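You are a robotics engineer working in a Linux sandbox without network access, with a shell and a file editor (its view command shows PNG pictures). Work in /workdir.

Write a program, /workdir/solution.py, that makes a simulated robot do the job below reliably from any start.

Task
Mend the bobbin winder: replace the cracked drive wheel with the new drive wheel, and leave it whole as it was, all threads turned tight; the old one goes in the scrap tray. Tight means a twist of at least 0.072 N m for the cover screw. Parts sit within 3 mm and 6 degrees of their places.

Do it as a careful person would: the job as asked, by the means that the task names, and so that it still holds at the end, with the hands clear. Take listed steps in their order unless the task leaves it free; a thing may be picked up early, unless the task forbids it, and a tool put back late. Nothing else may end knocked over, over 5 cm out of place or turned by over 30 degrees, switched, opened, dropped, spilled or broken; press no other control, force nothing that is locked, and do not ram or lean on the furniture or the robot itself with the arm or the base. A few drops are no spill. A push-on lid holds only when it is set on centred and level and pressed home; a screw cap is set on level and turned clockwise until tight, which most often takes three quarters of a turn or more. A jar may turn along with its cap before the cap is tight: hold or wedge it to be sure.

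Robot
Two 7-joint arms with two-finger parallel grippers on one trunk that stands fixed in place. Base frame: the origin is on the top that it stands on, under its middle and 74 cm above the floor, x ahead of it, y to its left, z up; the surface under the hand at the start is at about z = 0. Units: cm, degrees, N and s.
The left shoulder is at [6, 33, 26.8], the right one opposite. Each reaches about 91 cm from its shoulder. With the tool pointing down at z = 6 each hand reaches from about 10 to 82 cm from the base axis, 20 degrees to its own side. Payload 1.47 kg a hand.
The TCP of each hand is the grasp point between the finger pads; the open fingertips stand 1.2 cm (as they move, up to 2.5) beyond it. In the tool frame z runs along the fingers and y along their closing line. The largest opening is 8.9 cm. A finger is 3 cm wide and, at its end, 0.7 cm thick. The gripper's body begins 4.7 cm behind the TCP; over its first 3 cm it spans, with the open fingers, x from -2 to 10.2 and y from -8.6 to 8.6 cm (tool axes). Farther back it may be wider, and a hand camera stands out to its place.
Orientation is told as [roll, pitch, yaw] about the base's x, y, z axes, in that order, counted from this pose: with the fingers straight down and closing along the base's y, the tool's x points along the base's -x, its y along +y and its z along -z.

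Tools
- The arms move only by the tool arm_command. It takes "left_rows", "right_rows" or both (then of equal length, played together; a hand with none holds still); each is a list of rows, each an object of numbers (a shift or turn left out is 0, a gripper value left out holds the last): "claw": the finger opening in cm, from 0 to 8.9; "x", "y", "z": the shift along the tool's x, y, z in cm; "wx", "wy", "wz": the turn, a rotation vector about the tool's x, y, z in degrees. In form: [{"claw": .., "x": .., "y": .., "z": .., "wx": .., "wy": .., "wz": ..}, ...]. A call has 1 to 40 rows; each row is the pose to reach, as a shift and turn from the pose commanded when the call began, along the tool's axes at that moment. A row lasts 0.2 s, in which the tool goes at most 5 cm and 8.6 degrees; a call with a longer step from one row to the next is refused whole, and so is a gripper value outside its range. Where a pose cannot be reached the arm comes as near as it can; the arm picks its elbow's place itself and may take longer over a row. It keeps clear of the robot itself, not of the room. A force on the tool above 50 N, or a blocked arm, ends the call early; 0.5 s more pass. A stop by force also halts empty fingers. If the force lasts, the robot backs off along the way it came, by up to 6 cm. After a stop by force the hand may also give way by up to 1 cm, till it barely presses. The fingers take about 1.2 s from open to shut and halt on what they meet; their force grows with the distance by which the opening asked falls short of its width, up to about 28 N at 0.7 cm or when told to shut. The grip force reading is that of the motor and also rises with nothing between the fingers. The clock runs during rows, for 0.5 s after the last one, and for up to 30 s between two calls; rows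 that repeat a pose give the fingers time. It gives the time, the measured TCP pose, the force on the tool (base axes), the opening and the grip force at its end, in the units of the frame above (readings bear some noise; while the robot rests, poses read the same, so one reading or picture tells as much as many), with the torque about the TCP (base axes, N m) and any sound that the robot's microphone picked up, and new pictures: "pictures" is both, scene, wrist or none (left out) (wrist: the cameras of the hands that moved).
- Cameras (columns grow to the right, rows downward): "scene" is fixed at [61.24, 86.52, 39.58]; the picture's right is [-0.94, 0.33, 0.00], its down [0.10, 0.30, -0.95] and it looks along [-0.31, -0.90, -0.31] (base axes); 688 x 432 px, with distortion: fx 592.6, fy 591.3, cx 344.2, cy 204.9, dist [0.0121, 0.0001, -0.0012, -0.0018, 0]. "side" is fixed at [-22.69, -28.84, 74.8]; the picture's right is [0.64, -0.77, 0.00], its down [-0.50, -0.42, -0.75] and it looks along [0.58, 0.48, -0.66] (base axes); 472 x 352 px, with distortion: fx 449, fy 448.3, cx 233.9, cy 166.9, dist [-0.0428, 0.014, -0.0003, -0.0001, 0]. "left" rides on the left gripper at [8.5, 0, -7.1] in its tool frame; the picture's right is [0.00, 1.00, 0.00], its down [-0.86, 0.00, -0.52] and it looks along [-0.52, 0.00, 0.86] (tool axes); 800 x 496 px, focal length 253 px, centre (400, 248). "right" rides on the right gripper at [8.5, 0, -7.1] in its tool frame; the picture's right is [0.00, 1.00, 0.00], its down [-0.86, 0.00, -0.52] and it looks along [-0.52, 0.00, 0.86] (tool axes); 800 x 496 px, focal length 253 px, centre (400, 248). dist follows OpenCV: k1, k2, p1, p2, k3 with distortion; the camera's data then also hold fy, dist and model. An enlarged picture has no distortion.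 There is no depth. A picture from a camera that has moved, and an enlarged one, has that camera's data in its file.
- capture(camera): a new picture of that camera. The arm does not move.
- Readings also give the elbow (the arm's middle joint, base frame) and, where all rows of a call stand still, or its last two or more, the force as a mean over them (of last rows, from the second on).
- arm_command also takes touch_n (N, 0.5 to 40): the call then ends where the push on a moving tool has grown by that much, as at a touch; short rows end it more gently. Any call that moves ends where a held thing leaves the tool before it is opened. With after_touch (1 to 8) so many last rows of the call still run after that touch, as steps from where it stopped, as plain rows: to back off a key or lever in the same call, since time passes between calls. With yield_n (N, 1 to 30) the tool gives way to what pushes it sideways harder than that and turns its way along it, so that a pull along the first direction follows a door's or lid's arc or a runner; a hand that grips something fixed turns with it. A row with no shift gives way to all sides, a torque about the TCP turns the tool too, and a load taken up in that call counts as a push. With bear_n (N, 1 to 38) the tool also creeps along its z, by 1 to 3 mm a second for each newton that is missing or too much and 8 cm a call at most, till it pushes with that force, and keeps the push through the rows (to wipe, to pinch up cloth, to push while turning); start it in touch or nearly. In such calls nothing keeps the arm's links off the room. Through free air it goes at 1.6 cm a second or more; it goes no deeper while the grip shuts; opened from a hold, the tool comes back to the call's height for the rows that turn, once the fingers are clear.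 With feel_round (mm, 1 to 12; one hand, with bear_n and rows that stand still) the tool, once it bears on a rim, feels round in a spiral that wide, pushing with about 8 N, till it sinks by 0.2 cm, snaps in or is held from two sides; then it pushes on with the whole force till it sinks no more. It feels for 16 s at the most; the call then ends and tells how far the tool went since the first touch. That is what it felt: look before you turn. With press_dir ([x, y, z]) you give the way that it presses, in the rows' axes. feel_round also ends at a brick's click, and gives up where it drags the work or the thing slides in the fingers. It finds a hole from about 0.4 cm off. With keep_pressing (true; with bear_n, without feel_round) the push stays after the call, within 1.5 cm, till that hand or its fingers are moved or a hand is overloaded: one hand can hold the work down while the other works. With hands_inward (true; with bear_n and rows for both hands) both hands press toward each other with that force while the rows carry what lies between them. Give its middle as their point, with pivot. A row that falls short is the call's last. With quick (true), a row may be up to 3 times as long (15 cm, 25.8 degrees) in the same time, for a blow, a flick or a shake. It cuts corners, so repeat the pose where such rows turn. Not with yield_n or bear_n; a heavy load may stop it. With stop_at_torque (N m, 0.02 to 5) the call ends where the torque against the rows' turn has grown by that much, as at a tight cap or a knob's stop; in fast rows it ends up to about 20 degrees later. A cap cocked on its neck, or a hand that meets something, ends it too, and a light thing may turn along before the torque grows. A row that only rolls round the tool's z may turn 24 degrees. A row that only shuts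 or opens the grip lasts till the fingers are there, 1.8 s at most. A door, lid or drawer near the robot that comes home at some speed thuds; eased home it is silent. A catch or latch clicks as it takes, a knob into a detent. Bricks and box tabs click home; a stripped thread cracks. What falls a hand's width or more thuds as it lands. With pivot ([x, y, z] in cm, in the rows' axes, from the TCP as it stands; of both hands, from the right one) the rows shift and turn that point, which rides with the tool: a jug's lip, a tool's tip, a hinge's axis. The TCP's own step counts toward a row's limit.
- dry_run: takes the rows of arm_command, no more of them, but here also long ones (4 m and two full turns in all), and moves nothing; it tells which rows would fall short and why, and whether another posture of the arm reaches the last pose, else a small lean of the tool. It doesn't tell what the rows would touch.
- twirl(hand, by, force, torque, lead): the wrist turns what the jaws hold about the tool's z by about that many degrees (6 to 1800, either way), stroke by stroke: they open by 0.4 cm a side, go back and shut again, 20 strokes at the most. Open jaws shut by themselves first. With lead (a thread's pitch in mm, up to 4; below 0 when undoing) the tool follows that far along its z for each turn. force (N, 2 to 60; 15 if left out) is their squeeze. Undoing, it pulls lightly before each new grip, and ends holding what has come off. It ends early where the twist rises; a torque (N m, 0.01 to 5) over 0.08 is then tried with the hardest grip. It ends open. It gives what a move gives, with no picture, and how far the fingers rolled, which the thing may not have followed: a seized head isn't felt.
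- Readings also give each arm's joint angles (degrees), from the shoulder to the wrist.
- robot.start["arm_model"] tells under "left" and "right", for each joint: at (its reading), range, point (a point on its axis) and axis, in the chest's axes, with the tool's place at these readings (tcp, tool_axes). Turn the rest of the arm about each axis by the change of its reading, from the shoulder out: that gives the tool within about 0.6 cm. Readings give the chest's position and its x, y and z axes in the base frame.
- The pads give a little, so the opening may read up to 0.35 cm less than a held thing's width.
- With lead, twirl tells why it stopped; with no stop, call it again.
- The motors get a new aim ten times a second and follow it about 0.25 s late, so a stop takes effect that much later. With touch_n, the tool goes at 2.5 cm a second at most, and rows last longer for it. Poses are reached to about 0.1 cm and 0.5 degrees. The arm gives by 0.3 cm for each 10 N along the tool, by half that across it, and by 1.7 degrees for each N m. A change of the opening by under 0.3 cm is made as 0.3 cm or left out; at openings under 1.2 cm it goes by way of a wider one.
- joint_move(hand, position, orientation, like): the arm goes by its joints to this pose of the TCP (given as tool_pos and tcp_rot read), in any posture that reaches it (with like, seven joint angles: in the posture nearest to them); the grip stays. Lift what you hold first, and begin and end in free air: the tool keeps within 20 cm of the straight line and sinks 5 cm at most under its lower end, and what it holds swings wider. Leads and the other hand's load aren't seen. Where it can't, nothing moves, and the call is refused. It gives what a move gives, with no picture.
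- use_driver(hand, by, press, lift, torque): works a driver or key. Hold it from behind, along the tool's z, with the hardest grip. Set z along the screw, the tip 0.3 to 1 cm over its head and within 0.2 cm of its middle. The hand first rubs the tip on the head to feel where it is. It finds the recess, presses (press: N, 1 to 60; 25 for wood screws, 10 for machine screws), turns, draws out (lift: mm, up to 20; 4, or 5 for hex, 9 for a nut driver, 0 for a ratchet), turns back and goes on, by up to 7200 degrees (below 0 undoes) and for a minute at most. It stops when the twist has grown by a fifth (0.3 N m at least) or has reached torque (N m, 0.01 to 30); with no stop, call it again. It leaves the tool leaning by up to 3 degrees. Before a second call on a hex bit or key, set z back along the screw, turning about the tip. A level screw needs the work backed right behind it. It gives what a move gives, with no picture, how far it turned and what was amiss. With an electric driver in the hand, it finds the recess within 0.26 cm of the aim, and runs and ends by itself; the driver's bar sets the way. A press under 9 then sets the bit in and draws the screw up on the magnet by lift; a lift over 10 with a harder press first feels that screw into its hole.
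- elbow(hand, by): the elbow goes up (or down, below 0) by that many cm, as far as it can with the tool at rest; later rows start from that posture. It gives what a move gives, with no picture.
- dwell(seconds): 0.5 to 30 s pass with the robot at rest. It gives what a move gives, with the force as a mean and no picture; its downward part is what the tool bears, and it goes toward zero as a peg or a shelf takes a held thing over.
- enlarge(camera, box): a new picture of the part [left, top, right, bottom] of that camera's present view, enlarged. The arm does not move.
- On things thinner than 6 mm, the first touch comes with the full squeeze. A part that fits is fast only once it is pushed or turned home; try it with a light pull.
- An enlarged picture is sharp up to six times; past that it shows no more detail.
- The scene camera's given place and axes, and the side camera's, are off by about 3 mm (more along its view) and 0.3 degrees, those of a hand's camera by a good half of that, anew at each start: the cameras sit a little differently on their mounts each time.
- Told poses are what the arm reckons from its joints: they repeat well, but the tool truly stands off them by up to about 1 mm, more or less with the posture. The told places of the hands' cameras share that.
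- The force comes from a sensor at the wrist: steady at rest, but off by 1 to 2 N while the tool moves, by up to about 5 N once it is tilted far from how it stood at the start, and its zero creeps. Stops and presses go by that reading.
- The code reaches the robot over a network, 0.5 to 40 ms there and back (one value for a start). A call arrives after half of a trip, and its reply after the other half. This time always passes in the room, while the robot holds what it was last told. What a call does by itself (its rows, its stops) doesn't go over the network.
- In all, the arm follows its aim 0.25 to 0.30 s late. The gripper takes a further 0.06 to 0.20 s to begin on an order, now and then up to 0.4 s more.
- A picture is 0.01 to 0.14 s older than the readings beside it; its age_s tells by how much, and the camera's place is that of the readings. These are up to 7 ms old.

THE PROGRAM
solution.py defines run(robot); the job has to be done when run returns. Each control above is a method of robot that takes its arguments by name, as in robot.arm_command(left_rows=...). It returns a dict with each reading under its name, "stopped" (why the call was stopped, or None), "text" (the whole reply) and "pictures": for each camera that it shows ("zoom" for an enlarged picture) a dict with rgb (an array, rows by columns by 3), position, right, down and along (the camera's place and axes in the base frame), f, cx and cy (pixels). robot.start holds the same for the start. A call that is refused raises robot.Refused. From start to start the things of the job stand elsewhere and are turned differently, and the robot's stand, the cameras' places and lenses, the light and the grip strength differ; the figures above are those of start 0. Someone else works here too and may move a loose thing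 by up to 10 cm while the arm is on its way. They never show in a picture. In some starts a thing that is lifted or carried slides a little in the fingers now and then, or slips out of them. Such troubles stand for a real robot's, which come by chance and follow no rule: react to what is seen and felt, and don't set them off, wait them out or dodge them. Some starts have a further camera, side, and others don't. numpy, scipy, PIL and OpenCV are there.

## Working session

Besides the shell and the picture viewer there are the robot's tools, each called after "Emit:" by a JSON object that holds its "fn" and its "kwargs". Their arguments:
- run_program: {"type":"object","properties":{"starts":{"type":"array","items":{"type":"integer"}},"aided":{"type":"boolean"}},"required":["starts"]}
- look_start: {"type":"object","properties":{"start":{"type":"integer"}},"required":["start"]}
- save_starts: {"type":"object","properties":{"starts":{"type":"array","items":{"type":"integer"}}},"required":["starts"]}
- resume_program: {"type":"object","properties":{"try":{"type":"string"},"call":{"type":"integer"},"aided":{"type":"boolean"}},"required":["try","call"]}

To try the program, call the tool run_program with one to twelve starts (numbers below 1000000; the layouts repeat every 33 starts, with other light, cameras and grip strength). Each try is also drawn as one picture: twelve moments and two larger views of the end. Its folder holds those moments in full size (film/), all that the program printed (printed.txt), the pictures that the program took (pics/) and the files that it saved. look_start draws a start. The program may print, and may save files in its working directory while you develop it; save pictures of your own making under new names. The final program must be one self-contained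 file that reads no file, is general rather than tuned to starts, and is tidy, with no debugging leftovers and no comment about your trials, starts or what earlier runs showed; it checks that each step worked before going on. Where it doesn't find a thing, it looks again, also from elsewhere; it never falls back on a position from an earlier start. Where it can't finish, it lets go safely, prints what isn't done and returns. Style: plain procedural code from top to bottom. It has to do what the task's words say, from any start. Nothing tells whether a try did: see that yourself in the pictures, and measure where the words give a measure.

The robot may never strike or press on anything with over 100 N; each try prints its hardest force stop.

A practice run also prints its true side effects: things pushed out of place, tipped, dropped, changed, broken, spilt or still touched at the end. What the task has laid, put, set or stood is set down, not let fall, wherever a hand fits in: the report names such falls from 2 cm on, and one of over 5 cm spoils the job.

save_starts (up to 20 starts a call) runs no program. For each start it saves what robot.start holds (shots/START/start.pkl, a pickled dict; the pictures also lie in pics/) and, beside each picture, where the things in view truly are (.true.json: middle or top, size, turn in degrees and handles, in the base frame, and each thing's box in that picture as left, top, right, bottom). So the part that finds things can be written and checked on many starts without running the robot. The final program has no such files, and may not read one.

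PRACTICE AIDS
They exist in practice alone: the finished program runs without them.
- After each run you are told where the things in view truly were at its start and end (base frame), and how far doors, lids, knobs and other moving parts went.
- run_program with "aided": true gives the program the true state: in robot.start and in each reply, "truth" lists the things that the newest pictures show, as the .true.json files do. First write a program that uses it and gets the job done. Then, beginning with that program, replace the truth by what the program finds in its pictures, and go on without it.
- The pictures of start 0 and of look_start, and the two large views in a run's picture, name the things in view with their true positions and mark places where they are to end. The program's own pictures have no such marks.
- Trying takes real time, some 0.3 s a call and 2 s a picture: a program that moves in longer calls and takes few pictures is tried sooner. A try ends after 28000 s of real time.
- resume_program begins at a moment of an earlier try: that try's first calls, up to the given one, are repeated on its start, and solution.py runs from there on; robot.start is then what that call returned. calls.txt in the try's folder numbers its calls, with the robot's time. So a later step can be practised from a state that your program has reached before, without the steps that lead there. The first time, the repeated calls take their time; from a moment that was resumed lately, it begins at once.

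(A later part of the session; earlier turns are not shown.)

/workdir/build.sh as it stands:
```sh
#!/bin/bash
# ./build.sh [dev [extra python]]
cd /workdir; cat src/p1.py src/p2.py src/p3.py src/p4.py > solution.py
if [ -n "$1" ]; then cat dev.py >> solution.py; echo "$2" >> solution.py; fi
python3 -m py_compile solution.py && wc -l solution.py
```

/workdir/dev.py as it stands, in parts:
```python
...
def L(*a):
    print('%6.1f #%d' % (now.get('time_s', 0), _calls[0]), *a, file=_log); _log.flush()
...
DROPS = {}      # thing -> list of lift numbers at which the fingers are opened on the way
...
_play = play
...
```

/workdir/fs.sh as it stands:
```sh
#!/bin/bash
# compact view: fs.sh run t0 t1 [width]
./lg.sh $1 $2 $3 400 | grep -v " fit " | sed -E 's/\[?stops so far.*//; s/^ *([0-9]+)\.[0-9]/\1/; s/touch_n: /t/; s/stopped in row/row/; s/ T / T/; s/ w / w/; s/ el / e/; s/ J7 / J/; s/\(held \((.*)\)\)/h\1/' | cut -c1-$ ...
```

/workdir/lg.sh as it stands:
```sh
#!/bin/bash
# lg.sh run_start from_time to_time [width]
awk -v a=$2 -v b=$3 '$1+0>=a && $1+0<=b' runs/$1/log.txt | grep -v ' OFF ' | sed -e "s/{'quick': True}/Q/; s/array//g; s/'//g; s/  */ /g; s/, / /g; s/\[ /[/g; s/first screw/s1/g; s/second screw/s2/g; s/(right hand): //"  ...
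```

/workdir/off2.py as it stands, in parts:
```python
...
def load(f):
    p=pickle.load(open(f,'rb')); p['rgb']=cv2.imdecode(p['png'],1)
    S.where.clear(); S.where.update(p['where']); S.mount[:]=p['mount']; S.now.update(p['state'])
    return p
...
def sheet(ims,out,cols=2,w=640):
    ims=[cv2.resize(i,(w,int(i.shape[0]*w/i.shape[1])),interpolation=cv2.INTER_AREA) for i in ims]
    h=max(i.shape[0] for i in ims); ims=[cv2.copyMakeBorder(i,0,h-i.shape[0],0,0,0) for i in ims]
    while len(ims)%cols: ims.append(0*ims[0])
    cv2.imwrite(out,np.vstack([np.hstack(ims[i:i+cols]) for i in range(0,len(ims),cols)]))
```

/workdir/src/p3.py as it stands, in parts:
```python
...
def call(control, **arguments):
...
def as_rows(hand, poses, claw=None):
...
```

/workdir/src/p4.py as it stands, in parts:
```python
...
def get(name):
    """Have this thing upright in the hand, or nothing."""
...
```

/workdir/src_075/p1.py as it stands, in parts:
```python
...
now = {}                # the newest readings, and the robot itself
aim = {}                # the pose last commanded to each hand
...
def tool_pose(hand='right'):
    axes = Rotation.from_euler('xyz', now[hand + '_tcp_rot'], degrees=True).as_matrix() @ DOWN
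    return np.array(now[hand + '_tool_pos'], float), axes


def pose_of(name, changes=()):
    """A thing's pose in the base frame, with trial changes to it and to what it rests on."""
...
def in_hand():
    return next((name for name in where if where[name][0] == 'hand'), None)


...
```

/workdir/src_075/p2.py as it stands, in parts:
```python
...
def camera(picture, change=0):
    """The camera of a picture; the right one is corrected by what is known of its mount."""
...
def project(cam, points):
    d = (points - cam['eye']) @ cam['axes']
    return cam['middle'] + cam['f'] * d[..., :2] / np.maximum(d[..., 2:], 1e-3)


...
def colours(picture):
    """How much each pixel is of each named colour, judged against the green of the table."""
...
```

```bash
cd /workdir && cat > x4.py <<'E'
STOP_AT=5; DROPS={'first screw':[1]}
_play2=play
def play(hand, poses, claw=None, **o):
    r=int(abs(now['robot'].start['right_tool_pos'][1])*100)
    if _armed and r%3==0 and o.get('touch_n')==12 and in_hand()==_armed[0]:
        name=_armed.pop(); k=5+r%7; rows=as_rows(hand,poses[:k+1])
        for row in rows[k-1:]: row['claw']=2.0
        call('arm_command', right_rows=rows); aim[hand]=tool_pose(); L('DROP at lift',name,k); _play(hand,[aim[hand]],0)
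    return _play2(hand,poses,claw,**o)
_print=print
def print(*a,**k): _print(*[str(x)[:70] if not k else x for x in a[:1 if str(a[0]).startswith('Stopped') else 99]],**k)
E
./build.sh dev "$(cat x4.py)"
```

```text
1922 solution.py
```

Emit:
{"fn": "run_program", "kwargs": {"starts": [103,108,109,114,115,119,122,123,124,125], "aided": true}}

```text
start 103: the program ran to its end; ended at 495 s after 579 calls; force stops 4, the hardest at 71 N; side effects: none; picture: runs/076_start103/film.png
truly, at the start (base frame, cm): bobbin winder middle [26.6, -24.9, 5.5], turned 7.0 degrees; new drive wheel middle [43.4, -45.5, 1.1], turned -72.0 degrees; wheel cover middle [23.6, -25.3, 6.9], turned 7.0 degrees; bobbin middle [23.6, -25.3, 10.0], turned 7.0 degrees; cover screw middle [19.3, -25.9, 8.0], turned 7.0 degrees; cover screw middle [28.0, -24.7, 8.0], turned 7.0 degrees; bobbin collar middle [23.6, -25.3, 9.0], turned 7.0 degrees; scrap top [12.9, -6.0, 0.4], turned -13.0 degrees; leaflet middle [51.4, -1.7, 13.3], turned -37.0 degrees; cross screwdriver middle [57.4, -30.6, 7.8], turned -41.0 degrees; scrap tray middle [12.9, -6.0, 1.1], turned -13.0 degrees
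truly, at the end (base frame, cm): bobbin winder middle [26.6, -24.9, 5.5], turned 8.0 degrees; new drive wheel middle [43.4, -45.5, 1.1], turned -72.0 degrees; wheel cover middle [23.6, -25.3, 7.0], turned 8.0 degrees; bobbin middle [27.7, -9.2, 0.6], turned 28.0 degrees; cover screw middle [19.3, -25.9, 8.0], turned 8.0 degrees; cover screw middle [28.0, -24.7, 8.5], turned 113.0 degrees; bobbin collar middle [32.6, -39.3, 0.5], turned 9.0 degrees; scrap top [12.9, -6.0, 0.4], turned -13.0 degrees; leaflet middle [51.4, -1.7, 13.3], turned -37.0 degrees
Trying again: the first screw slipped out of the fingers.
  t 208.2 step 4
Trying again: the first screw is nowhere to be seen.
  t 274.1 step 4
Trying again: the right hand was stopped on its way: stopped in row 6 
  t 329.9 step 4
Trying again: the right hand was stopped on its way: stopped in row 5 
  t 386.1 step 4
Trying again: the right hand was stopped on its way: stopped in row 6 
  t 440.7 step 4
Stopped: the right hand was stopped on its way: stopped in row 6 (left
t 494.9 cpu 191

start 108: the program ran to its end; ended at 451 s after 342 calls; force stops 0; side effects: none; picture: runs/076_start108/film.png
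truly, at the start (base frame, cm): bobbin winder middle [20.2, -21.0, 5.5], turned -74.0 degrees; new drive wheel middle [32.8, -12.4, 1.1], turned 27.0 degrees; wheel cover middle [19.3, -18.1, 6.9], turned -74.0 degrees; bobbin middle [19.3, -18.1, 10.0], turned -74.0 degrees; cover screw middle [18.1, -13.9, 8.0], turned -74.0 degrees; cover screw middle [20.5, -22.3, 8.0], turned -74.0 degrees; bobbin collar middle [19.3, -18.1, 9.0], turned -74.0 degrees; scrap top [28.2, 1.5, 0.4], turned 137.0 degrees; leaflet middle [57.4, -1.3, 13.3], turned -49.0 degrees; cross screwdriver middle [52.0, -28.2, 7.8], turned -45.0 degrees; scrap tray middle [28.2, 1.5, 1.1], turned 137.0 degrees
truly, at the end (base frame, cm): bobbin winder middle [20.2, -21.0, 5.5], turned -74.0 degrees; new drive wheel middle [32.8, -12.4, 1.1], turned 27.0 degrees; wheel cover middle [19.3, -18.1, 7.0], turned -74.0 degrees; bobbin middle [35.4, -22.0, 0.6], turned -92.0 degrees; cover screw middle [18.1, -13.9, 8.0], turned -74.0 degrees; cover screw middle [44.0, -12.5, 0.4], turned -155.0 degrees; bobbin collar middle [36.3, -34.1, 0.5], turned 18.0 degrees; scrap top [30.7, 5.4, 0.4], turned 138.0 degrees; cross screwdriver middle [52.0, -28.2, 7.8], turned -45.0 degrees; leaflet middle [59.8, 0.1, 13.3], turned -53.0 degrees; scrap tray middle [30.7, 5.4, 1.1], turned 138.0 degrees
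Trying again: the first screw slipped out of the fingers.
  t 206.5 step 4
Trying again: the first screw does not go into its hole.
  t 259.7 step 4
Trying again: the first screw does not go into its hole.
  t 328.3 step 4
Trying again: the first screw does not go into its hole.
  t 350.6 step 4
Trying again: the first screw does not go into its hole.
  t 397.4 step 4
Also, the hand cannot get at a spare hole for the first screw.
Stopped: the first screw has swung in the fingers. Not done:
t 450.8 cpu 39

start 109: the program ran to its end; ended at 282 s after 219 calls; force stops 0; side effects: none; picture: runs/076_start109/film.png
truly, at the start (base frame, cm): bobbin winder middle [17.1, -19.7, 5.5], turned -49.0 degrees; new drive wheel middle [42.1, -38.2, 1.1], turned -156.0 degrees; wheel cover middle [15.1, -17.5, 6.9], turned -49.0 degrees; bobbin middle [15.1, -17.5, 10.0], turned -49.0 degrees; cover screw middle [18.0, -20.8, 8.0], turned -49.0 degrees; bobbin collar middle [15.1, -17.5, 9.0], turned -49.0 degrees; scrap top [24.1, -5.8, 0.4], turned -30.0 degrees; leaflet middle [50.7, 2.9, 13.3], turned -59.0 degrees; scrap tray middle [24.1, -5.8, 1.1], turned -30.0 degrees; cross screwdriver middle [54.9, -30.6, 7.8], turned -40.0 degrees
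truly, at the end (base frame, cm): bobbin winder middle [17.1, -19.7, 5.5], turned -49.0 degrees; new drive wheel middle [42.1, -38.2, 1.1], turned -156.0 degrees; wheel cover middle [15.1, -17.5, 7.0], turned -49.0 degrees; bobbin middle [35.1, -16.4, 0.6], turned -88.0 degrees; cover screw middle [12.2, -14.2, 8.0], turned -48.0 degrees; cover screw middle [50.4, -26.8, 4.1], turned 87.0 degrees; bobbin collar middle [33.2, -30.4, 0.5], turned 18.0 degrees; scrap top [24.1, -5.8, 0.4], turned -30.0 degrees; cross screwdriver middle [54.9, -30.6, 7.8], turned -40.0 degrees; leaflet middle [50.7, 2.9, 13.3], turned -59.0 degrees; scrap tray middle [24.1, -5.8, 1.1], turned -30.0 degrees
Trying again: the first screw slipped out of the fingers.
  t 220.6 step 4
Stopped: (dev stop). Not done:
t 281.8 cpu 25

start 114: the program ran to its end; ended at 995 s after 953 calls; force stops 0; side effects: none; picture: runs/076_start114/film.png
truly, at the start (base frame, cm): bobbin winder middle [24.1, -23.5, 5.5], turned 11.0 degrees; new drive wheel middle [29.3, -44.9, 1.1], turned 14.0 degrees; wheel cover middle [21.2, -24.1, 6.9], turned 11.0 degrees; bobbin middle [21.2, -24.1, 10.0], turned 11.0 degrees; cover screw middle [16.9, -24.9, 8.0], turned 11.0 degrees; cover screw middle [25.5, -23.2, 8.0], turned 11.0 degrees; bobbin collar middle [21.2, -24.0, 9.0], turned 11.0 degrees; scrap top [9.3, -11.3, 0.4], turned -47.0 degrees; leaflet middle [44.3, 7.7, 13.3], turned -54.0 degrees; cross screwdriver middle [52.9, -29.9, 7.8], turned -38.0 degrees
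truly, at the end (base frame, cm): bobbin winder middle [24.1, -23.5, 5.5], turned 11.0 degrees; new drive wheel middle [29.3, -44.9, 1.1], turned 14.0 degrees; wheel cover middle [21.2, -24.1, 7.0], turned 11.0 degrees; bobbin middle [25.2, -8.0, 0.6], turned 31.0 degrees; cover screw middle [16.9, -24.9, 8.0], turned 11.0 degrees; cover screw middle [48.1, -26.4, 4.1], turned 55.0 degrees; bobbin collar middle [36.2, -36.1, 0.5], turned 142.0 degrees; scrap top [9.3, -11.3, 0.4], turned -47.0 degrees; cross screwdriver middle [52.9, -29.9, 7.8], turned -38.0 degrees; leaflet middle [44.3, 7.7, 13.3], turned -54.0 degrees
Trying again: the first screw slipped out of the fingers.
  t 231.2 step 4
Trying again: cannot get a good hold of the first screw.
  t 455.5 step 4
Trying again: cannot get a good hold of the first screw.
  t 646.7 step 4
Trying again: cannot get a good hold of the first screw.
  t 836.7 step 4
Trying again: the hand cannot get at the stand.
  t 983.2 step 4
Stopped: the hand cannot get at the stand. Not done:
t 994.9 cpu 200

start 115: the program ran to its end; ended at 554 s after 674 calls; force stops 0; side effects: none; picture: runs/076_start115/film.png
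truly, at the start (base frame, cm): bobbin winder middle [20.0, -18.9, 5.5], turned -92.0 degrees; new drive wheel middle [35.0, -32.3, 1.1], turned 44.0 degrees; wheel cover middle [20.1, -15.9, 6.9], turned -92.0 degrees; bobbin middle [20.1, -15.9, 10.0], turned -92.0 degrees; cover screw middle [20.3, -11.5, 8.0], turned -92.0 degrees; cover screw middle [19.9, -20.3, 8.0], turned -92.0 degrees; bobbin collar middle [20.1, -15.9, 9.0], turned -92.0 degrees; scrap top [26.7, 8.9, 0.4], turned -70.0 degrees; cross screwdriver middle [50.2, -32.8, 7.8], turned -51.0 degrees; leaflet middle [54.6, -9.0, 13.3], turned -42.0 degrees; scrap tray middle [26.7, 8.9, 1.1], turned -70.0 degrees
truly, at the end (base frame, cm): bobbin winder middle [20.0, -18.9, 5.5], turned -92.0 degrees; new drive wheel middle [35.0, -32.3, 1.1], turned 44.0 degrees; wheel cover middle [20.1, -15.9, 7.0], turned -92.0 degrees; bobbin middle [35.2, -17.9, 0.6], turned -121.0 degrees; cover screw middle [20.3, -11.5, 8.0], turned -92.0 degrees; cover screw middle [20.0, -20.4, 8.5], turned -20.0 degrees; bobbin collar middle [32.1, -10.9, 0.5], turned 58.0 degrees; scrap top [26.7, 8.9, 0.4], turned -70.0 degrees; cross screwdriver middle [50.2, -32.8, 7.8], turned -51.0 degrees; scrap tray middle [26.7, 8.9, 1.1], turned -70.0 degrees
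Trying again: the first screw slipped out of the fingers.
  t 184.9 step 4
Trying again: the first screw is nowhere to be seen.
  t 257.9 step 4
Trying again: the first screw is nowhere to be seen.
  t 330.0 step 4
Trying again: the first screw is nowhere to be seen.
  t 401.4 step 4
Trying again: the first screw is nowhere to be seen.
  t 474.2 step 4
Stopped: the first screw is nowhere to be seen. Not done:
t 553.7 cpu 226

start 119: the program ran to its end; ended at 276 s after 208 calls; force stops 0; side effects: none; picture: runs/076_start119/film.png
truly, at the start (base frame, cm): bobbin winder middle [14.0, 6.9, 5.5], turned -82.0 degrees; new drive wheel middle [18.9, -16.9, 1.1], turned 166.0 degrees; wheel cover middle [13.6, 9.9, 6.9], turned -82.0 degrees; bobbin middle [13.6, 9.9, 10.0], turned -82.0 degrees; cover screw middle [13.0, 14.2, 8.0], turned -82.0 degrees; bobbin collar middle [13.6, 9.9, 9.0], turned -82.0 degrees; scrap top [29.3, 24.6, 0.4], turned -82.0 degrees; leaflet middle [55.3, -1.8, 13.3], turned -74.0 degrees; cross screwdriver middle [38.2, -24.0, 7.8], turned -85.0 degrees; scrap tray middle [29.3, 24.6, 1.1], turned -82.0 degrees
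truly, at the end (base frame, cm): bobbin winder middle [14.0, 6.9, 5.5], turned -82.0 degrees; new drive wheel middle [18.9, -16.9, 1.1], turned 166.0 degrees; wheel cover middle [13.6, 9.9, 7.0], turned -82.0 degrees; bobbin middle [28.5, 9.9, 0.6], turned -103.0 degrees; cover screw middle [13.0, 14.2, 8.0], turned -82.0 degrees; cover screw middle [37.6, -18.0, 4.1], turned 51.0 degrees; bobbin collar middle [30.6, -1.2, 0.5], turned 92.0 degrees; scrap top [29.3, 24.6, 0.4], turned -82.0 degrees; cross screwdriver middle [38.2, -24.0, 7.8], turned -85.0 degrees; leaflet middle [55.3, -1.8, 13.3], turned -74.0 degrees
Trying again: the first screw slipped out of the fingers.
  t 218.9 step 4
Stopped: (dev stop). Not done:
t 275.8 cpu 55

start 122: the program ran to its end; ended at 346 s after 270 calls; force stops 0; side effects: none; picture: runs/076_start122/film.png
truly, at the start (base frame, cm): bobbin winder middle [32.5, -20.4, 5.5], turned -15.0 degrees; new drive wheel middle [30.4, -39.7, 1.1], turned 95.0 degrees; wheel cover middle [29.6, -19.6, 6.9], turned -15.0 degrees; bobbin middle [29.6, -19.6, 10.0], turned -15.0 degrees; cover screw middle [25.3, -18.5, 8.0], turned -15.0 degrees; cover screw middle [33.8, -20.8, 8.0], turned -15.0 degrees; bobbin collar middle [29.6, -19.6, 9.0], turned -15.0 degrees; scrap top [15.1, -3.6, 0.4], turned -82.0 degrees; leaflet middle [50.1, 0.1, 13.3], turned -50.0 degrees; cross screwdriver middle [51.9, -35.7, 7.8], turned -46.0 degrees; scrap tray middle [15.1, -3.6, 1.1], turned -82.0 degrees
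truly, at the end (base frame, cm): bobbin winder middle [32.5, -20.5, 5.5], turned -15.0 degrees; new drive wheel middle [30.4, -39.7, 1.1], turned 95.0 degrees; wheel cover middle [29.6, -19.7, 7.0], turned -15.0 degrees; bobbin middle [28.7, -3.6, 0.6], turned 5.0 degrees; cover screw middle [25.3, -18.6, 8.0], turned -15.0 degrees; cover screw middle [50.2, -27.0, 0.4], turned -42.0 degrees; bobbin collar middle [36.6, -8.6, 0.5], turned 52.0 degrees; scrap top [15.1, -3.6, 0.4], turned -82.0 degrees; cross screwdriver middle [51.9, -35.7, 7.8], turned -46.0 degrees; leaflet middle [50.1, 0.1, 13.3], turned -50.0 degrees
Trying again: the first screw slipped out of the fingers.
  t 222.3 step 4
Trying again: cannot get a good look at the first screw.
  t 246.9 step 4
Trying again: cannot get a good look at the first screw.
  t 271.4 step 4
Trying again: cannot get a good look at the first screw.
  t 293.5 step 4
Trying again: cannot get a good look at the first screw.
  t 317.4 step 4
Stopped: cannot get a good look at the first screw. Not done:
t 346.4 cpu 67

start 123: the program ran to its end; ended at 546 s after 621 calls; force stops 0; side effects: none; picture: runs/076_start123/film.png
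truly, at the start (base frame, cm): bobbin winder middle [13.3, -5.5, 5.5], turned -84.0 degrees; new drive wheel middle [26.8, -42.0, 1.1], turned 6.0 degrees; wheel cover middle [13.0, -2.5, 6.9], turned -84.0 degrees; bobbin middle [13.0, -2.5, 10.0], turned -84.0 degrees; cover screw middle [12.5, 1.9, 8.0], turned -84.0 degrees; cover screw middle [13.4, -6.8, 8.0], turned -84.0 degrees; bobbin collar middle [13.0, -2.5, 9.0], turned -84.0 degrees; scrap top [36.6, -8.8, 0.4], turned -161.0 degrees; scrap tray middle [36.6, -8.8, 1.1], turned -161.0 degrees; cross screwdriver middle [38.0, -42.7, 7.8], turned -84.0 degrees; leaflet middle [61.0, -12.9, 13.3], turned -94.0 degrees
truly, at the end (base frame, cm): bobbin winder middle [13.3, -5.5, 5.5], turned -84.0 degrees; new drive wheel middle [26.8, -42.0, 1.1], turned 6.0 degrees; wheel cover middle [13.0, -2.5, 7.0], turned -84.0 degrees; bobbin middle [27.9, 3.5, 0.6], turned -104.0 degrees; cover screw middle [12.5, 1.9, 8.0], turned -84.0 degrees; cover screw middle [11.9, -5.4, 8.7], turned -127.0 degrees; bobbin collar middle [25.0, -2.4, 0.5], turned 3.0 degrees; scrap top [36.6, -8.8, 0.4], turned -161.0 degrees; cross screwdriver middle [38.0, -42.7, 7.8], turned -84.0 degrees
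Trying again: the first screw slipped out of the fingers.
  t 212.7 step 4
Trying again: the first screw is nowhere to be seen.
  t 275.5 step 4
Trying again: the first screw is nowhere to be seen.
  t 339.4 step 4
Trying again: the first screw is nowhere to be seen.
  t 404.6 step 4
Trying again: the first screw is nowhere to be seen.
  t 469.2 step 4
Stopped: the first screw is nowhere to be seen. Not done:
t 545.6 cpu 244

start 124: the program ran to its end; ended at 276 s after 241 calls; force stops 0; side effects: none; picture: runs/076_start124/film.png
truly, at the start (base frame, cm): bobbin winder middle [26.2, -22.7, 5.5], turned -91.0 degrees; new drive wheel middle [40.9, -39.8, 1.1], turned -127.0 degrees; wheel cover middle [26.3, -19.7, 6.9], turned -91.0 degrees; bobbin middle [26.3, -19.7, 10.0], turned -91.0 degrees; cover screw middle [26.4, -15.3, 8.0], turned -91.0 degrees; cover screw middle [26.2, -24.1, 8.0], turned -91.0 degrees; bobbin collar middle [26.3, -19.7, 9.0], turned -91.0 degrees; scrap top [15.2, -1.9, 0.4], turned -12.0 degrees; cross screwdriver middle [51.1, -30.9, 7.8], turned -42.0 degrees; leaflet middle [50.7, -9.6, 13.3], turned -50.0 degrees; scrap tray middle [15.2, -1.9, 1.1], turned -12.0 degrees
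truly, at the end (base frame, cm): bobbin winder middle [26.2, -22.8, 5.5], turned -91.0 degrees; new drive wheel middle [40.9, -39.8, 1.1], turned -127.0 degrees; wheel cover middle [26.3, -19.8, 7.0], turned -91.0 degrees; bobbin middle [38.3, -20.7, 0.6], turned -91.0 degrees; cover screw middle [26.4, -15.4, 8.0], turned -91.0 degrees; cover screw middle [46.6, -27.0, 4.1], turned 115.0 degrees; bobbin collar middle [27.4, -6.7, 0.5], turned 27.0 degrees; scrap top [15.2, -1.9, 0.4], turned -12.0 degrees; cross screwdriver middle [51.1, -30.9, 7.8], turned -42.0 degrees; leaflet middle [50.7, -9.6, 13.3], turned -50.0 degrees; scrap tray middle [15.2, -1.9, 1.1], turned -12.0 degrees
Trying again: the first screw slipped out of the fingers.
  t 184.3 step 4
Stopped: (dev stop). Not done:
t 275.9 cpu 23

start 125: the program ran to its end; ended at 318 s after 295 calls; force stops 0; side effects: none; picture: runs/076_start125/film.png
truly, at the start (base frame, cm): bobbin winder middle [31.2, -15.1, 5.5], turned -64.0 degrees; new drive wheel middle [14.4, -12.4, 1.1], turned 126.0 degrees; wheel cover middle [29.8, -12.5, 6.9], turned -64.0 degrees; bobbin middle [29.8, -12.5, 10.0], turned -64.0 degrees; cover screw middle [27.9, -8.5, 8.0], turned -64.0 degrees; cover screw middle [31.8, -16.4, 8.0], turned -64.0 degrees; bobbin collar middle [29.8, -12.5, 9.0], turned -64.0 degrees; scrap top [17.3, 8.5, 0.4], turned -52.0 degrees; leaflet middle [53.1, -9.2, 13.3], turned -83.0 degrees; cross screwdriver middle [30.3, -42.5, 7.8], turned -84.0 degrees; scrap tray middle [17.3, 8.5, 1.1], turned -52.0 degrees
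truly, at the end (base frame, cm): bobbin winder middle [31.2, -15.2, 5.5], turned -64.0 degrees; new drive wheel middle [14.4, -12.4, 1.1], turned 126.0 degrees; wheel cover middle [29.8, -12.5, 7.0], turned -63.0 degrees; bobbin middle [32.8, 5.6, 0.6], turned -45.0 degrees; cover screw middle [27.9, -8.5, 8.0], turned -63.0 degrees; cover screw middle [29.6, -36.6, 4.1], turned -8.0 degrees; bobbin collar middle [25.9, 0.6, 0.5], turned 22.0 degrees; scrap top [17.3, 8.5, 0.4], turned -52.0 degrees; cross screwdriver middle [30.3, -42.5, 7.8], turned -84.0 degrees; leaflet middle [53.1, -9.2, 13.3], turned -83.0 degrees
Trying again: the first screw slipped out of the fingers.
  t 206.5 step 4
Trying again: the hand cannot get at the stand.
  t 291.9 step 4
Trying again: the hand cannot get at the stand.
  t 298.4 step 4
Trying again: the hand cannot get at the stand.
  t 304.1 step 4
Trying again: the hand cannot get at the stand.
  t 309.1 step 4
Stopped: the hand cannot get at the stand. Not done:
t 317.6 cpu 33
```

```bash
cd /workdir; ./fs.sh 076_start125 262 300 170 | cut -c1-170 | head -50
```

```text
264 #204 r 11 {t3} [36.72 -0.47 2.61] [0.0 -0.2 140.1] F [0.0 -0.2 0.4] T0.01 w0.97 e53 J92 h[36.98 -1.12 0.5 ] row 11 TOUCH 
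265 #205 r 1 [36.72 -0.47 2.6] [0.0 -0.2 140.1] F [0.1 -0.3 0.1] T0.01 w2.09 e53 J92 
266 #206 r 2 [36.74 -0.49 7.89] [0.0 -0.3 140.1] F [0.2 0.0 0.0] T0.0 w2.09 e55 J89 
266 #206 > take s1 
266 #207 STRAYS 024_wide s1 7 [37.1 -0.54 0. ] [29.62 -5.21 5.55] [28.97 -7.27 8.47] [26.51 -10.63 8.47] cpu 1.1
266 #208 RECOG 25 s1 [37.1 -0.54 0. ] True [37.29 -0.89 0.8 ] 180 [([27.9 -8.5 8.0] 0) ([36.9 -0.4 0.4] 78)] cpu 0.4
269 #211 r 5 Q [37.73 -0.11 9.07] [0.2 -0.1 -119.9] F [0.1 -0.2 -0.2] T0.01 w2.6 e55 J-9 
269 #212 RECOG 26 s1 [37.29 -0.89 0. ] True [36.83 -0.45 0.39] 78 [([27.9 -8.5 8.0] 0) ([36.9 -0.4 0.4] 78)] cpu 0.4
272 #215 r 6 Q [37.84 -1.97 9.07] [0.1 0.0 123.5] F [0.2 -0.1 0.1] T0.01 w2.6 e55 J103 
272 #216 RECOG 27 s1 [36.91 -0.51 0. ] True [36.94 -0.44 0.39] 78 [([27.9 -8.5 8.0] 0) ([36.9 -0.4 0.4] 78)] cpu 0.4
273 #218 r 1 Q [38.14 -1.7 6.53] [0.0 0.0 131.6] F [0.0 -0.2 -0.1] T0.02 w2.6 e54 J96 
274 #220 r 1 [38.16 -1.75 4.08] [-0.1 0.0 132.1] F [0.0 -0.3 -0.1] T0.01 w2.6 e54 J96 
275 #221 r 3 {t5} [38.15 -1.77 2.58] [0.0 0.0 132.1] F [0.2 0.0 0.0] T0.01 w2.6 e53 J97 
276 #222 r 1 [38.16 -1.76 2.59] [-0.1 0.0 132.1] F [0.3 0.0 0.1] T0.01 w0.88 e53 J97 
278 #223 r 6 {t12} [38.13 -1.78 4.81] [0.0 0.0 132.1] F [0.0 -0.1 -0.2] T0.01 w0.88 e54 J96 h[37.43 -1.04 2.77] 
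278 #223 > insert s1 stand (-6 0 4.9) -78
278 #224 unreachable [(r 14)] [28.24 -37.6 6.31] -140 (row 8: joint 4 at its end (1 is at the shoulder); short by 3.0 cm and 10.0 degrees; anoth
278 #226 unreachable [(r 14)] [28.07 -37.34 6.31] -150 (row 8: joint 4 at its end (1 is at the shoulder); short by 2.7 cm and 8.0 degrees; anothe
278 #227 unreachable [(r 14)] [28.28 -35.31 6.31] -220 (row 10: joint 4 at its end (1 is at the shoulder); short by 1.3 cm and 3.0 degrees; no cl
283 #229 r 13 Q [24.4 -30.35 13.25] [0.0 78.1 130.0] F [0.1 -0.2 0.1] T0.02 w0.88 e56 J164 h[25.53 -31.73 11.84] 
286 #231 r 2 Q [28.48 -35.11 9.58] [-0.1 78.1 129.8] F [0.3 0.1 0.1] T-0.03 w0.88 e56 J176 h[29.61 -36.49 8.17] 
286 #232 SCREW 28 0.93 0.93 -78 [-0.04 -0.03 -0. ] [29.62 -36.46 7.34] ([29.6 -36.5 7.3] 0)
287 #233 r 1 [28.44 -35.07 7.57] [1.0 78.4 130.2] F [0.2 0.3 -0.3] T-0.03 w0.88 e53 J174 h[29.57 -36.45 6.14] 
289 #234 r 8 {t4} [28.46 -35.18 6.31] [1.2 78.7 130.3] F [0.5 0.2 0.7] T-0.03 w0.88 e51 J174 h[29.59 -36.57 4.88] row 8 TOUCH 
289 #235 SCREW 29 0.88 0.88 -79 [0.02 0. -0.01] [29.58 -36.57 4.1 ] ([29.6 -36.6 4.1] 1)
290 #236 r 1 [28.52 -35.09 6.32] [2.3 78.2 131.4] F [0.4 0.0 0.3] T-0.03 w2.0 e52 J174 
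291 #237 r 2 [28.46 -35.1 11.5] [0.6 77.7 129.7] F [-0.2 -0.2 -0.2] T0.04 w2.0 e56 J174 
291 #238 > take s1 
291 #239 unreachable [(r 12)] [29.75 -36.3 6.85] -125 (row 3: joint 4 at its end (1 is at the shoulder); short by 0.2 cm and 14.0 degrees; anoth
291 #240 unreachable [(r 13)] [29.7 -36.27 6.85] -110 (row 3: joint 4 at its end (1 is at the shoulder); short by 0.2 cm and 13.0 degrees; anoth
291 #241 unreachable [(r 14)] [29.64 -36.26 6.85] -95 (row 3: joint 4 at its end (1 is at the shoulder); short by 0.1 cm and 12.0 degrees; anoth
291 #242 unreachable [(r 14)] [29.59 -36.26 6.85] -80 (row 3: joint 4 at its end (1 is at the shoulder); short by 0.1 cm and 14.0 degrees; anoth
291 #243 unreachable [(r 15)] [29.53 -36.28 6.85] -65 (row 3: joint 4 at its end (1 is at the shoulder); short by 0.0 cm and 13.0 degrees; anoth
291 #244 unreachable [(r 16)] [29.49 -36.31 6.85] -50 (row 3: joint 4 at its end (1 is at the shoulder); short by 0.0 cm and 13.0 degrees; anoth
291 #245 unreachable [(r 16)] [29.45 -36.35 6.85] -35 (row 3: joint 4 at its end (1 is at the shoulder); short by 0.0 cm and 15.0 degrees; anoth
291 #245 MISHAP <run_path>.Cramped: the hand cannot get at the stand
291 #247 truth [(in winder [31.2 -15.2 5.5] -64.0 0) (ive wheel [14.4 -12.4 1.1] 126.0 0) (eel cover [29.8 -12.5 7.0] -63.0 0) (bobbin [32.8 5.6 0.6] -45.0 0) (ver screw 
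294 #248 r 1 [28.43 -35.11 11.62] [0.5 78.2 129.6] F [0.4 -0.1 0.0] T-0.02 w5.0 e56 J174 
296 #249 r 2 {t10} [28.43 -35.05 16.63] [0.8 78.2 129.9] F [0.1 0.0 0.0] T-0.01 w5.0 e52 J167 
298 #250 elbow [4.41 -40.31 55.62]
298 #250 > take s1 
298 #251 unreachable [(r 12)] [29.75 -36.3 6.85] -125 (row 3: the arm would meet the robots body; short by 0.2 cm and 15.0 degrees; another pos
298 #252 unreachable [(r 13)] [29.7 -36.27 6.85] -110 (row 3: joint 4 at its end (1 is at the shoulder); short by 0.2 cm and 13.0 degrees; anoth
298 #253 unreachable [(r 14)] [29.64 -36.26 6.85] -95 (row 3: joint 4 at its end (1 is at the shoulder); short by 0.1 cm and 13.0 degrees; anoth
298 #254 unreachable [(r 14)] [29.59 -36.26 6.85] -80 (row 3: joint 4 at its end (1 is at the shoulder); short by 0.1 cm and 15.0 degrees; anoth
298 #255 unreachable [(r 15)] [29.53 -36.28 6.85] -65 (row 3: joint 4 at its end (1 is at the shoulder); short by 0.1 cm and 13.0 degrees; anoth
298 #256 unreachable [(r 16)] [29.49 -36.31 6.85] -50 (row 3: joint 4 at its end (1 is at the shoulder); short by 0.0 cm and 13.0 degrees; anoth
298 #257 unreachable [(r 16)] [29.45 -36.35 6.85] -35 (row 3: joint 4 at its end (1 is at the shoulder); short by 0.0 cm and 15.0 degrees; anoth
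298 #257 MISHAP <run_path>.Cramped: the hand cannot get at the stand
298 #259 truth [(in winder [31.2 -15.2 5.5] -64.0 0) (ive wheel [14.4 -12.4 1.1] 126.0 0) (eel cover [29.8 -12.5 7.0] -63.0 0) (bobbin [32.8 5.6 0.6] -45.0 0) (ver screw 
```

```bash
cd /workdir && ./fs.sh 076_start103 300 332 200 | grep -v "RECOG\|search\|STRAYS" | head -20; grep " l [0-9]" runs/076_start103/log.txt | tail -1 | cut -c1-150
```

```text
303 #291 r 6 Q [37.9 -33.01 40.01] [0.1 11.8 179.7] F [-0.6 -0.4 -0.1] T0.05 w8.76 e52 J13 
309 #299 r 6 Q [26.58 -8.56 39.98] [0.3 12.1 -129.9] F [-0.3 -0.4 -0.2] T0.03 w8.76 e53 J-1 
317 #309 r 9 Q [32.23 -51.35 39.94] [0.1 11.8 144.9] F [-0.4 -0.2 0.0] T0.04 w8.76 e51 J22 
324 #319 r 10 Q [49.51 -12.59 40.06] [0.1 12.0 -154.7] F [-0.4 -0.5 -0.1] T0.04 w8.76 e56 J1 
329 #329 r 8 Q [32.67 -1.58 39.94] [-2.9 11.1 -155.8] F [-1.4 -0.2 0.7] T0.01 w8.76 e56 J26 row 6 (left hand): the force on the tool passed its limit at 67 N (the readings are from after the stop) (ha
329 #329 MISHAP <run_path>.Mishap: the right hand was stopped on its way: row 6 (left hand): the force on the tool passed its limit at 67 N (the readings are from after the stop) (hand on the other ar
329 #331 truth [(in winder [26.6 -24.9 5.5] 8.0 0) (ive wheel [43.4 -45.5 1.1] -72.0 0) (eel cover [23.6 -25.3 7.0] 8.0 0) (bobbin [27.7 -9.2 0.6] 28.0 0) (ver screw [19.3 -25.9 8.0] 8.0 0) (ver screw
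331 #332 r 1 [32.89 -1.78 39.86] [-1.9 11.7 -155.2] F [-0.7 -0.2 -0.4] T0.02 w8.76 e56 J25 
 104.6 #85     l 10 {'quick': True} [39.74, 4.93, 41.88] [0.2, 12.2, 140.3] F [-0.3, 0.2, 0.0] T -0.01 w 0.0 el 56 J7 -4 ('held', array([ 35.35, -54.6
```

```bash
cd /workdir && cat > tmp.py <<'E'
import re,glob,numpy as np
out=[]
for f in sorted(glob.glob('runs/0[457][85]_*/log.txt')):
    left=None; best=(99,)
    for l in open(f):
        m=re.match(r'\s*([\d.]+) #\d+\s+([lr]) \d+ .*?\[([-\d., ]+)\]',l)
        if not m: continue
        p=np.array(eval(m[3]))
        if m[2]=='l': left=p
        elif left is not None and left[2]>30: best=min(best,(round(float(np.hypot(*(p-left)[:2]))),round(p[2]),round(float(m[1]))))
    out.append((best,f[5:-8]))
print(sorted(out)[:14])
E
python3 tmp.py; ./fs.sh 076_start108 205 335 170 | grep -v "search\|unreach\|elbow\|truth\| r [12] " | cut -c1-150 | head -60
```

```text
[((10, 28, 482), '055_start78'), ((13, 3, 106), '048_start69'), ((13, 3, 114), '075_start102'), ((15, 3, 43), '055_start80'), ((15, 3, 67), '075_start113'), ((16, 3, 727), '075_start107'), ((17, 3, 38), '048_start71'), ((17, 4, 322), '048_start65'), ((18, 2, 113), '075_start106'), ((18, 3, 38), '058_start98'), ((19, 3, 39), '058_start95'), ((19, 3, 667), '058_start91'), ((20, 3, 74), '055_start81'), ((20, 3, 89), '058_start97')]
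205 #149 r 4 Q [38.27 -19.67 17.05] [-0.1 -13.1 -113.7] F [0.0 0.2 -0.1] T0.02 w2.41 e57 J-34 h[38.15 -19.88 15.09] [heard: thud]
205 #149 DROP s1 2
206 #150 MISHAP <run_path>.Mishap: the s1 slipped out of the fingers
211 #155 > take s1 
211 #156 STRAYS 017_wide s1 16 [35.27 -18.83 0. ] [46.21 -21.35 0. ] [36.15 -36.15 0. ] [27.04 -26.68 5.46] cpu 1.6
211 #157 RECOG 18 s1 [35.27 -18.83 0. ] True [35.52 -18.92 0.39] 78 [([18.1 -13.9 8.0] 0) ([35.4 -18.8 0.4] 78)] cpu 0.4
211 #157 > drag s1 
215 #160 r 4 Q [35.51 -18.81 9.36] [0.2 0.1 -149.8] F [0.0 0.1 0.0] T0.02 w0.0 e57 J-4 
215 #161 RECOG 19 s1 [35.49 -18.83 0. ] True [35.52 -18.98 0.39] 78 [([18.1 -13.9 8.0] 0) ([35.4 -18.8 0.4] 78)] cpu 0.4
219 #164 r 10 {t4} [35.49 -18.82 3.31] [0.0 0.2 -149.8] F [-0.3 -0.1 0.9] T0.01 w0.0 e56 J-5 row 10 TOUCH 
225 #167 r 26 {t15} [44.15 -13.85 2.93] [-0.1 0.1 -149.9] F [-0.2 0.2 0.0] T0.01 w0.0 e54 J-4 
227 #168 > take s1 
227 #169 STRAYS 020_wide s1 10 [46.3 -21.36 0. ] [55.4 -34.62 0. ] [54.56 -46.26 0. ] [35.3 -35.93 0. ] cpu 0.9
227 #170 RECOG 21 s1 [46.3 -21.36 0. ] False [([18.1 -13.9 8.0] 0) ([35.7 -18.3 0.3] 78)] cpu 0.4
227 #171 RECOG 22 s1 [55.4 -34.62 0. ] False [([18.1 -13.9 8.0] 0) ([35.7 -18.3 0.3] 78)] cpu 0.4
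227 #172 RECOG 23 s1 [54.56 -46.26 0. ] False [([18.1 -13.9 8.0] 0) ([35.7 -18.3 0.3] 78)] cpu 0.4
227 #173 RECOG 24 s1 [35.3 -35.93 0. ] False [([18.1 -13.9 8.0] 0) ([35.7 -18.3 0.3] 78)] cpu 0.4
227 #174 RECOG 25 s1 [33.09 -1.64 0. ] False [([18.1 -13.9 8.0] 0) ([35.7 -18.3 0.3] 78)] cpu 0.4
227 #175 RECOG 26 s1 [22.43 -10.69 5.46] False [([18.1 -13.9 8.0] 0) ([35.7 -18.3 0.3] 78)] cpu 0.4
227 #175 > hunt s1 
232 #178 r 4 Q [34.73 -18.83 27.92] [-0.2 12.1 -153.6] F [-0.3 0.1 0.5] T-0.01 w8.72 e52 J-1 
232 #179 STRAYS 027_wide s1 18 [35.45 -18.28 0. ] [32.87 -14.64 0. ] [46.25 -21.36 0. ] [35.14 -12.32 0. ] cpu 1.3
232 #180 RECOG 28 s1 [35.45 -18.28 0. ] True [35.78 -18.53 0.39] 78 [([18.1 -13.9 8.0] 0) ([35.7 -18.3 0.3] 78)] cpu 0.4
236 #183 r 7 Q [34.22 -17.61 9.06] [-0.4 0.2 -31.6] F [-0.5 0.2 0.0] T0.0 w2.56 e56 J-111 
236 #184 RECOG 29 s1 [35.72 -18.45 0. ] True [35.88 -18.53 0.39] 78 [([18.1 -13.9 8.0] 0) ([35.7 -18.3 0.3] 78)] cpu 0.4
239 #189 r 3 {t5} [34.42 -17.58 2.58] [0.0 0.1 -31.9] F [-0.2 0.1 0.2] T0.01 w2.56 e56 J-119 
242 #191 r 6 {t12} [34.45 -17.57 4.84] [0.0 0.0 -31.9] F [-0.2 0.1 0.1] T0.0 w0.88 e56 J-115 h[35.25 -18.1  2.81] 
242 #191 > insert s1 stand (-6 0 4.9) -78
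247 #195 r 14 Q [44.16 -17.33 13.36] [-0.5 77.8 109.2] F [-0.4 -0.2 0.1] T0.09 w0.88 e35 J-39 h[44.79 -18.99 11.99] [the right wrist leant on somethin
250 #200 SCREW 30 0.94 0.94 -78 [0.33 0.02 0. ] [47.01 -24.88 7.68] ([47.0 -24.9 7.7] 0)
253 #202 r 18 {t4} [47.16 -22.34 8.83] [-8.9 76.5 101.0] F [0.0 -0.2 0.2] T0.03 w0.88 e35 J-24 h[47.82 -24.05 7.74] row 5 the arm was blocked (forearm
254 #203 r 4 {bear_n: 9 feel_round: 3} [47.17 -22.3 8.7] [-8.9 76.5 101.0] F [-0.1 0.0 0.2] T0.04 w0.88 e35 J-24 h[47.83 -24.01 7.61] row 3 the arm wa
256 #204 r 16 {t4} [47.28 -22.26 8.0] [-8.0 76.9 101.8] F [-0.1 0.0 0.2] T0.03 w0.88 e34 J-24 h[47.94 -23.98 6.93] row 5 the arm was blocked (forearm 
257 #205 r 4 {bear_n: 9 feel_round: 3} [47.33 -22.17 7.56] [-8.3 76.9 101.6] F [0.1 0.3 0.1] T0.0 w0.88 e34 J-24 h[47.99 -23.88 6.49] row 4 the arm wa
258 #206 r 10 {t4} [47.38 -22.08 7.12] [-8.2 77.1 101.6] F [-0.2 -0.2 0.2] T0.05 w0.88 e33 J-24 h[48.04 -23.8  6.05] row 5 the arm was blocked (hand o
259 #207 r 4 {bear_n: 9 feel_round: 3} [47.51 -21.97 7.04] [-10.0 76.8 99.9] F [-0.1 -0.1 0.1] T0.04 w0.88 e33 J-24 h[48.18 -23.68 5.97] row 3 the arm
259 #208 SCREW 31 0.98 0.98 -78 [-0.03 -0. 0.01] [48.21 -23.66 5.13] ([48.2 -23.7 5.2] 3)
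259 #208 MISHAP <run_path>.Mishap: the s1 does not go into its hole
263 #212 > insert s1 stand (-6 0 4.9) -78
267 #217 r 14 Q [45.49 -32.71 13.01] [1.9 77.8 -99.0] F [0.3 -0.2 1.2] T0.04 w0.88 e41 J17 h[45.83 -30.89 11.93] [hardest press of base trunk or arm s
270 #220 r 8 Q [46.64 -26.62 9.23] [1.8 77.8 -99.1] F [0.2 0.0 0.7] T0.02 w0.88 e39 J13 h[46.98 -24.8  8.15] [hardest press of base trunk or arm so fa
271 #222 SCREW 32 0.91 0.91 -78 [0.05 0.04 0.01] [47.04 -24.78 7.38] ([47.1 -24.7 7.3] 0)
274 #224 r 8 {t4} [46.69 -26.61 6.67] [1.8 77.7 -99.5] F [0.5 -0.4 1.2] T0.03 w0.88 e37 J11 h[47.09 -24.79 5.63] row 6 TOUCH [hardest press of base tr
291 #225 r 4 {bear_n: 9 feel_round: 3} [46.83 -26.85 6.62] [2.2 78.3 -100.3] F [0.7 2.4 9.6] T0.03 w0.88 e37 J10 h[47.27 -25.03 5.6 ] [the right tool 
292 #226 r 5 {t4} [46.82 -26.93 6.62] [1.7 77.9 -99.6] F [0.2 -0.2 1.1] T0.04 w0.88 e37 J12 h[47.22 -25.11 5.59] row 3 TOUCH [the right wrist leant on
309 #227 r 4 {bear_n: 9 feel_round: 3} [46.98 -27.22 6.58] [2.0 77.9 -99.7] F [1.5 1.6 9.4] T0.02 w0.88 e37 J11 h[47.4  -25.4  5.55] [the right tool w
311 #228 r 5 {t4} [46.98 -27.37 6.6] [1.9 77.4 -99.1] F [0.2 -0.3 1.5] T0.0 w0.88 e37 J12 h[47.37 -25.55 5.55] row 3 TOUCH [hardest press of base trun
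328 #229 r 4 {bear_n: 9 feel_round: 3} [47.18 -27.57 6.56] [0.7 77.6 -101.0] F [1.1 2.0 7.7] T0.02 w0.88 e37 J12 h[47.59 -25.75 5.52] [the right tool 
328 #230 SCREW 33 0.93 0.93 -78 [0.04 -0.02 0.01] [47.57 -25.74 4.75] ([47.6 -25.7 4.8] 0)
328 #230 MISHAP <run_path>.Mishap: the s1 does not go into its hole
332 #234 > insert s1 stand (-6 0 4.9) -78
```

```bash
cd /workdir && ./fs.sh 076_start114 230 320 170 | grep "RECOG.*True\| > \|SCREW" | sed -E 's/\(\[16.9[^)]*\) ?//' | cut -c1-120 | head -32; echo ...;  ./fs.sh 076_start114 930 995 170 | grep "RECOG.*True\| > \|SCREW\|unreach" | sed -E 's/\(\[16.9[^)]*\) ?//' | cut -c1-130 | tail -24 | head -12; echo; ./fs.sh 076_start122 222 250 170 | grep "RECOG.*True\| > \|SCREW\| Q " | sed -E 's/\(\[25.3[^)]*\) ?//' | cut -c1-120 | head -14
```

```text
236 #156 > take s1 
236 #158 RECOG 16 s1 [44.73 -22.4 0. ] True [44.7 -22.3 0.39] 78 [([44.7 -22.4 0.4] 78)] cpu 0.4
236 #158 > drag s1 
239 #162 RECOG 17 s1 [44.79 -22.34 0. ] True [44.65 -22.31 0.39] 78 [([44.7 -22.4 0.4] 78)] cpu 0.4
251 #169 > take s1 
251 #176 > hunt s1 
257 #182 RECOG 27 s1 [44.64 -22.67 0. ] True [44.66 -22.35 0.39] 78 [([44.8 -22.4 0.4] 78)] cpu 0.4
257 #182 > drag s1 
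261 #186 RECOG 28 s1 [44.75 -22.4 0. ] True [44.66 -22.3 0.39] 78 [([44.8 -22.4 0.4] 78)] cpu 0.4
273 #193 > take s1 
273 #200 > hunt s1 
278 #206 RECOG 38 s1 [44.66 -22.75 0. ] True [44.69 -22.37 0.39] 78 [([44.8 -22.4 0.4] 78)] cpu 0.4
278 #206 > drag s1 
282 #210 RECOG 39 s1 [44.77 -22.42 0. ] True [44.69 -22.27 0.39] 78 [([44.8 -22.4 0.4] 78)] cpu 0.4
294 #217 > take s1 
294 #224 > hunt s1 
298 #229 RECOG 48 s1 [44.77 -22.66 0. ] True [44.68 -22.34 0.39] 78 [([44.8 -22.4 0.4] 78)] cpu 0.4
298 #229 > drag s1 
302 #233 RECOG 49 s1 [44.77 -22.39 0. ] True [44.68 -22.3 0.39] 78 [([44.8 -22.4 0.4] 78)] cpu 0.4
313 #240 > take s1 
313 #247 > hunt s1 
318 #252 RECOG 58 s1 [44.59 -22.58 0. ] True [44.67 -22.38 0.39] 78 [([44.8 -22.4 0.4] 78)] cpu 0.4
318 #252 > drag s1 
...
930 #884 > take s1 
930 #886 RECOG 250 s1 [44.73 -21.4 0. ] True [44.64 -21.21 0.39] 78 [([44.7 -21.2 0.4] 78)] cpu 0.4
935 #890 RECOG 251 s1 [44.73 -21.24 0. ] True [44.64 -21.1 0.39] 78 [([44.7 -21.2 0.4] 78)] cpu 0.4
941 #897 > park s1 78
949 #904 > take s1 
949 #906 RECOG 253 s1 [35.27 -8.12 0. ] True [35.06 -7.98 0.39] 78 [([35.1 -8.1 0.3] 78)] cpu 0.4
951 #910 RECOG 254 s1 [35.1 -8.07 0. ] True [35.17 -8.04 0.39] 78 [([35.1 -8.1 0.3] 78)] cpu 0.4
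958 #917 > insert s1 stand (-6 0 4.9) -78
967 #929 SCREW 255 0.7 0.78 -75 [-0.03 -0.08 -0.01] [47.81 -26.58 7.32] ([47.8 -26.6 7.3] 4)
980 #933 SCREW 256 0.83 0.83 -74 [-0.06 0.05 -0.01] [48.08 -26.37 4.06] ([48.1 -26.4 4.1] 3)
983 #936 > take s1 
983 #937 unreachable [(r 10)] [47.63 -26.42 6.85] -77 (row 6: joint 1 5 at its end (1 is at the shoulder); short by 0.2 cm and 4.0

227 #146 > take s1 
227 #148 RECOG 16 s1 [50.14 -27. 0. ] True [50.27 -26.87 0.39] 78 [([50.2 -27.0 0.4] 78)] cpu 0.4
231 #151 r 9 Q [50.2 -26.83 9.07] [0.0 -0.1 134.2] F [0.0 0.2 0.4] T0.0 w2.61 e55 J53 
231 #152 RECOG 17 s1 [50.2 -26.94 0. ] True [50.26 -26.86 0.39] 78 [([50.2 -27.0 0.4] 78)] cpu 0.4
235 #155 r 13 Q [50.22 -26.86 9.11] [-0.1 0.0 -54.0] F [-0.4 0.3 0.2] T0.0 w2.61 e55 J-118 
235 #156 RECOG 18 s1 [50.2 -26.94 0. ] True [50.22 -26.88 0.39] 78 [([50.2 -27.0 0.4] 78)] cpu 0.4
239 #159 r 13 Q [50.23 -26.88 9.12] [0.0 -0.2 138.0] F [0.0 0.0 -0.2] T0.01 w2.61 e55 J50 
239 #160 RECOG 19 s1 [50.14 -26.94 0. ] True [50.26 -26.86 0.39] 78 [([50.2 -27.0 0.4] 78)] cpu 0.4
243 #163 r 13 Q [50.26 -26.91 9.13] [0.0 0.0 -54.0] F [0.0 0.0 0.1] T0.0 w2.61 e55 J-117 
243 #164 RECOG 20 s1 [50.2 -26.94 0. ] True [50.27 -26.82 0.39] 78 [([50.2 -27.0 0.4] 78)] cpu 0.4
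246 #167 r 13 Q [50.21 -26.88 9.1] [0.0 -0.1 138.1] F [0.0 0.5 0.3] T-0.01 w2.61 e55 J50 
246 #168 RECOG 21 s1 [50.2 -26.89 0. ] True [50.2 -26.86 0.39] 78 [([50.2 -27.0 0.4] 78)] cpu 0.4
```

```bash
cd /workdir && ./fs.sh 076_start123 212 276 170 | grep "STRAYS\|RECOG.* 8\.[3-5]\]\|RECOG.* 8\.[3-5][0-9]\]" | cut -c1-130 | head; cat > tmp.py <<'E'
from off2 import *
ims=[]
for f in sorted(glob.glob('runs/076_start123/*_wide.pkl')):
    if int(os.path.basename(f)[:3])<14: continue
    p=load(f); cam=S.camera(p); x,y=S.project(cam,S.pose_of('winder')[0]+8.4*S.UP).astype(int); h=int(8*253/np.linalg.norm(cam['eye']-S.pose_of('winder')[0]-8.4*S.UP))
    M=np.float32([[150/h,0,150-150/h*x],[0,150/h,150-150/h*y]])
    ims+=[cv2.warpAffine(i,M,(300,300)) for i in (p['rgb'][...,::-1].copy(),cv2.cvtColor(np.uint8(255*S.colours(p)['grey']),8))]
    if len(ims)==8: break
sheet(ims,'/tmp/v.png',4,300)
E
python3 tmp.py
```

```text
217 #141 STRAYS 015_wide s1 30 [19.02 -14.35 5.52] [14.31 -14.81 5.52] [18.95 -24.42 0. ] [19.01 -34.29 0. ] cpu 1.7
223 #151 STRAYS 022_wide s1 4 [34.79 -15.35 0. ] [6.98 1.09 5.52] [36.4 -14.82 0. ] [37.84 -14.32 0. ] cpu 1.5
228 #159 STRAYS 027_wide s1 5 [7.16 0.1 5.52] [8.32 -12.19 5.52] [23.96 -0.94 0. ] [8.62 -15.2 5.52] cpu 1.6
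235 #168 STRAYS 033_wide s1 3 [7.13 1.43 5.52] [39.07 -13.98 0. ] [52.22 0.36 0. ] cpu 1.5
240 #175 STRAYS 037_wide s1 22 [13.92 -6.84 8.44] [23.89 -0.65 0. ] [33.52 -36.57 0. ] [7.09 3.75 5.52] cpu 1.7
240 #176 RECOG 38 s1 [13.92 -6.84 8.44] False [([12.5 1.9 8.0] 0) ([11.9 -5.4 8.7] 78)] cpu 0.4
246 #185 STRAYS 044_wide s1 7 [7.2 -1.44 5.52] [42.65 -8.06 0. ] [18.94 -12.44 5.52] [6.97 0.9 5.52] cpu 1.7
254 #195 STRAYS 051_wide s1 21 [7.06 3.12 5.52] [31.95 -3.47 0. ] [7.51 -4.28 5.52] [8.28 -11.62 5.52] cpu 1.6
261 #205 STRAYS 058_wide s1 17 [23.52 -0.99 0. ] [11.87 -3.58 8.44] [11.15 -1. 8.44] [7.9 -8.42 5.52] cpu 1.6
261 #207 RECOG 60 s1 [11.87 -3.58 8.44] False [([12.5 1.9 8.0] 0) ([11.9 -5.4 8.7] 78)] cpu 0.4
```

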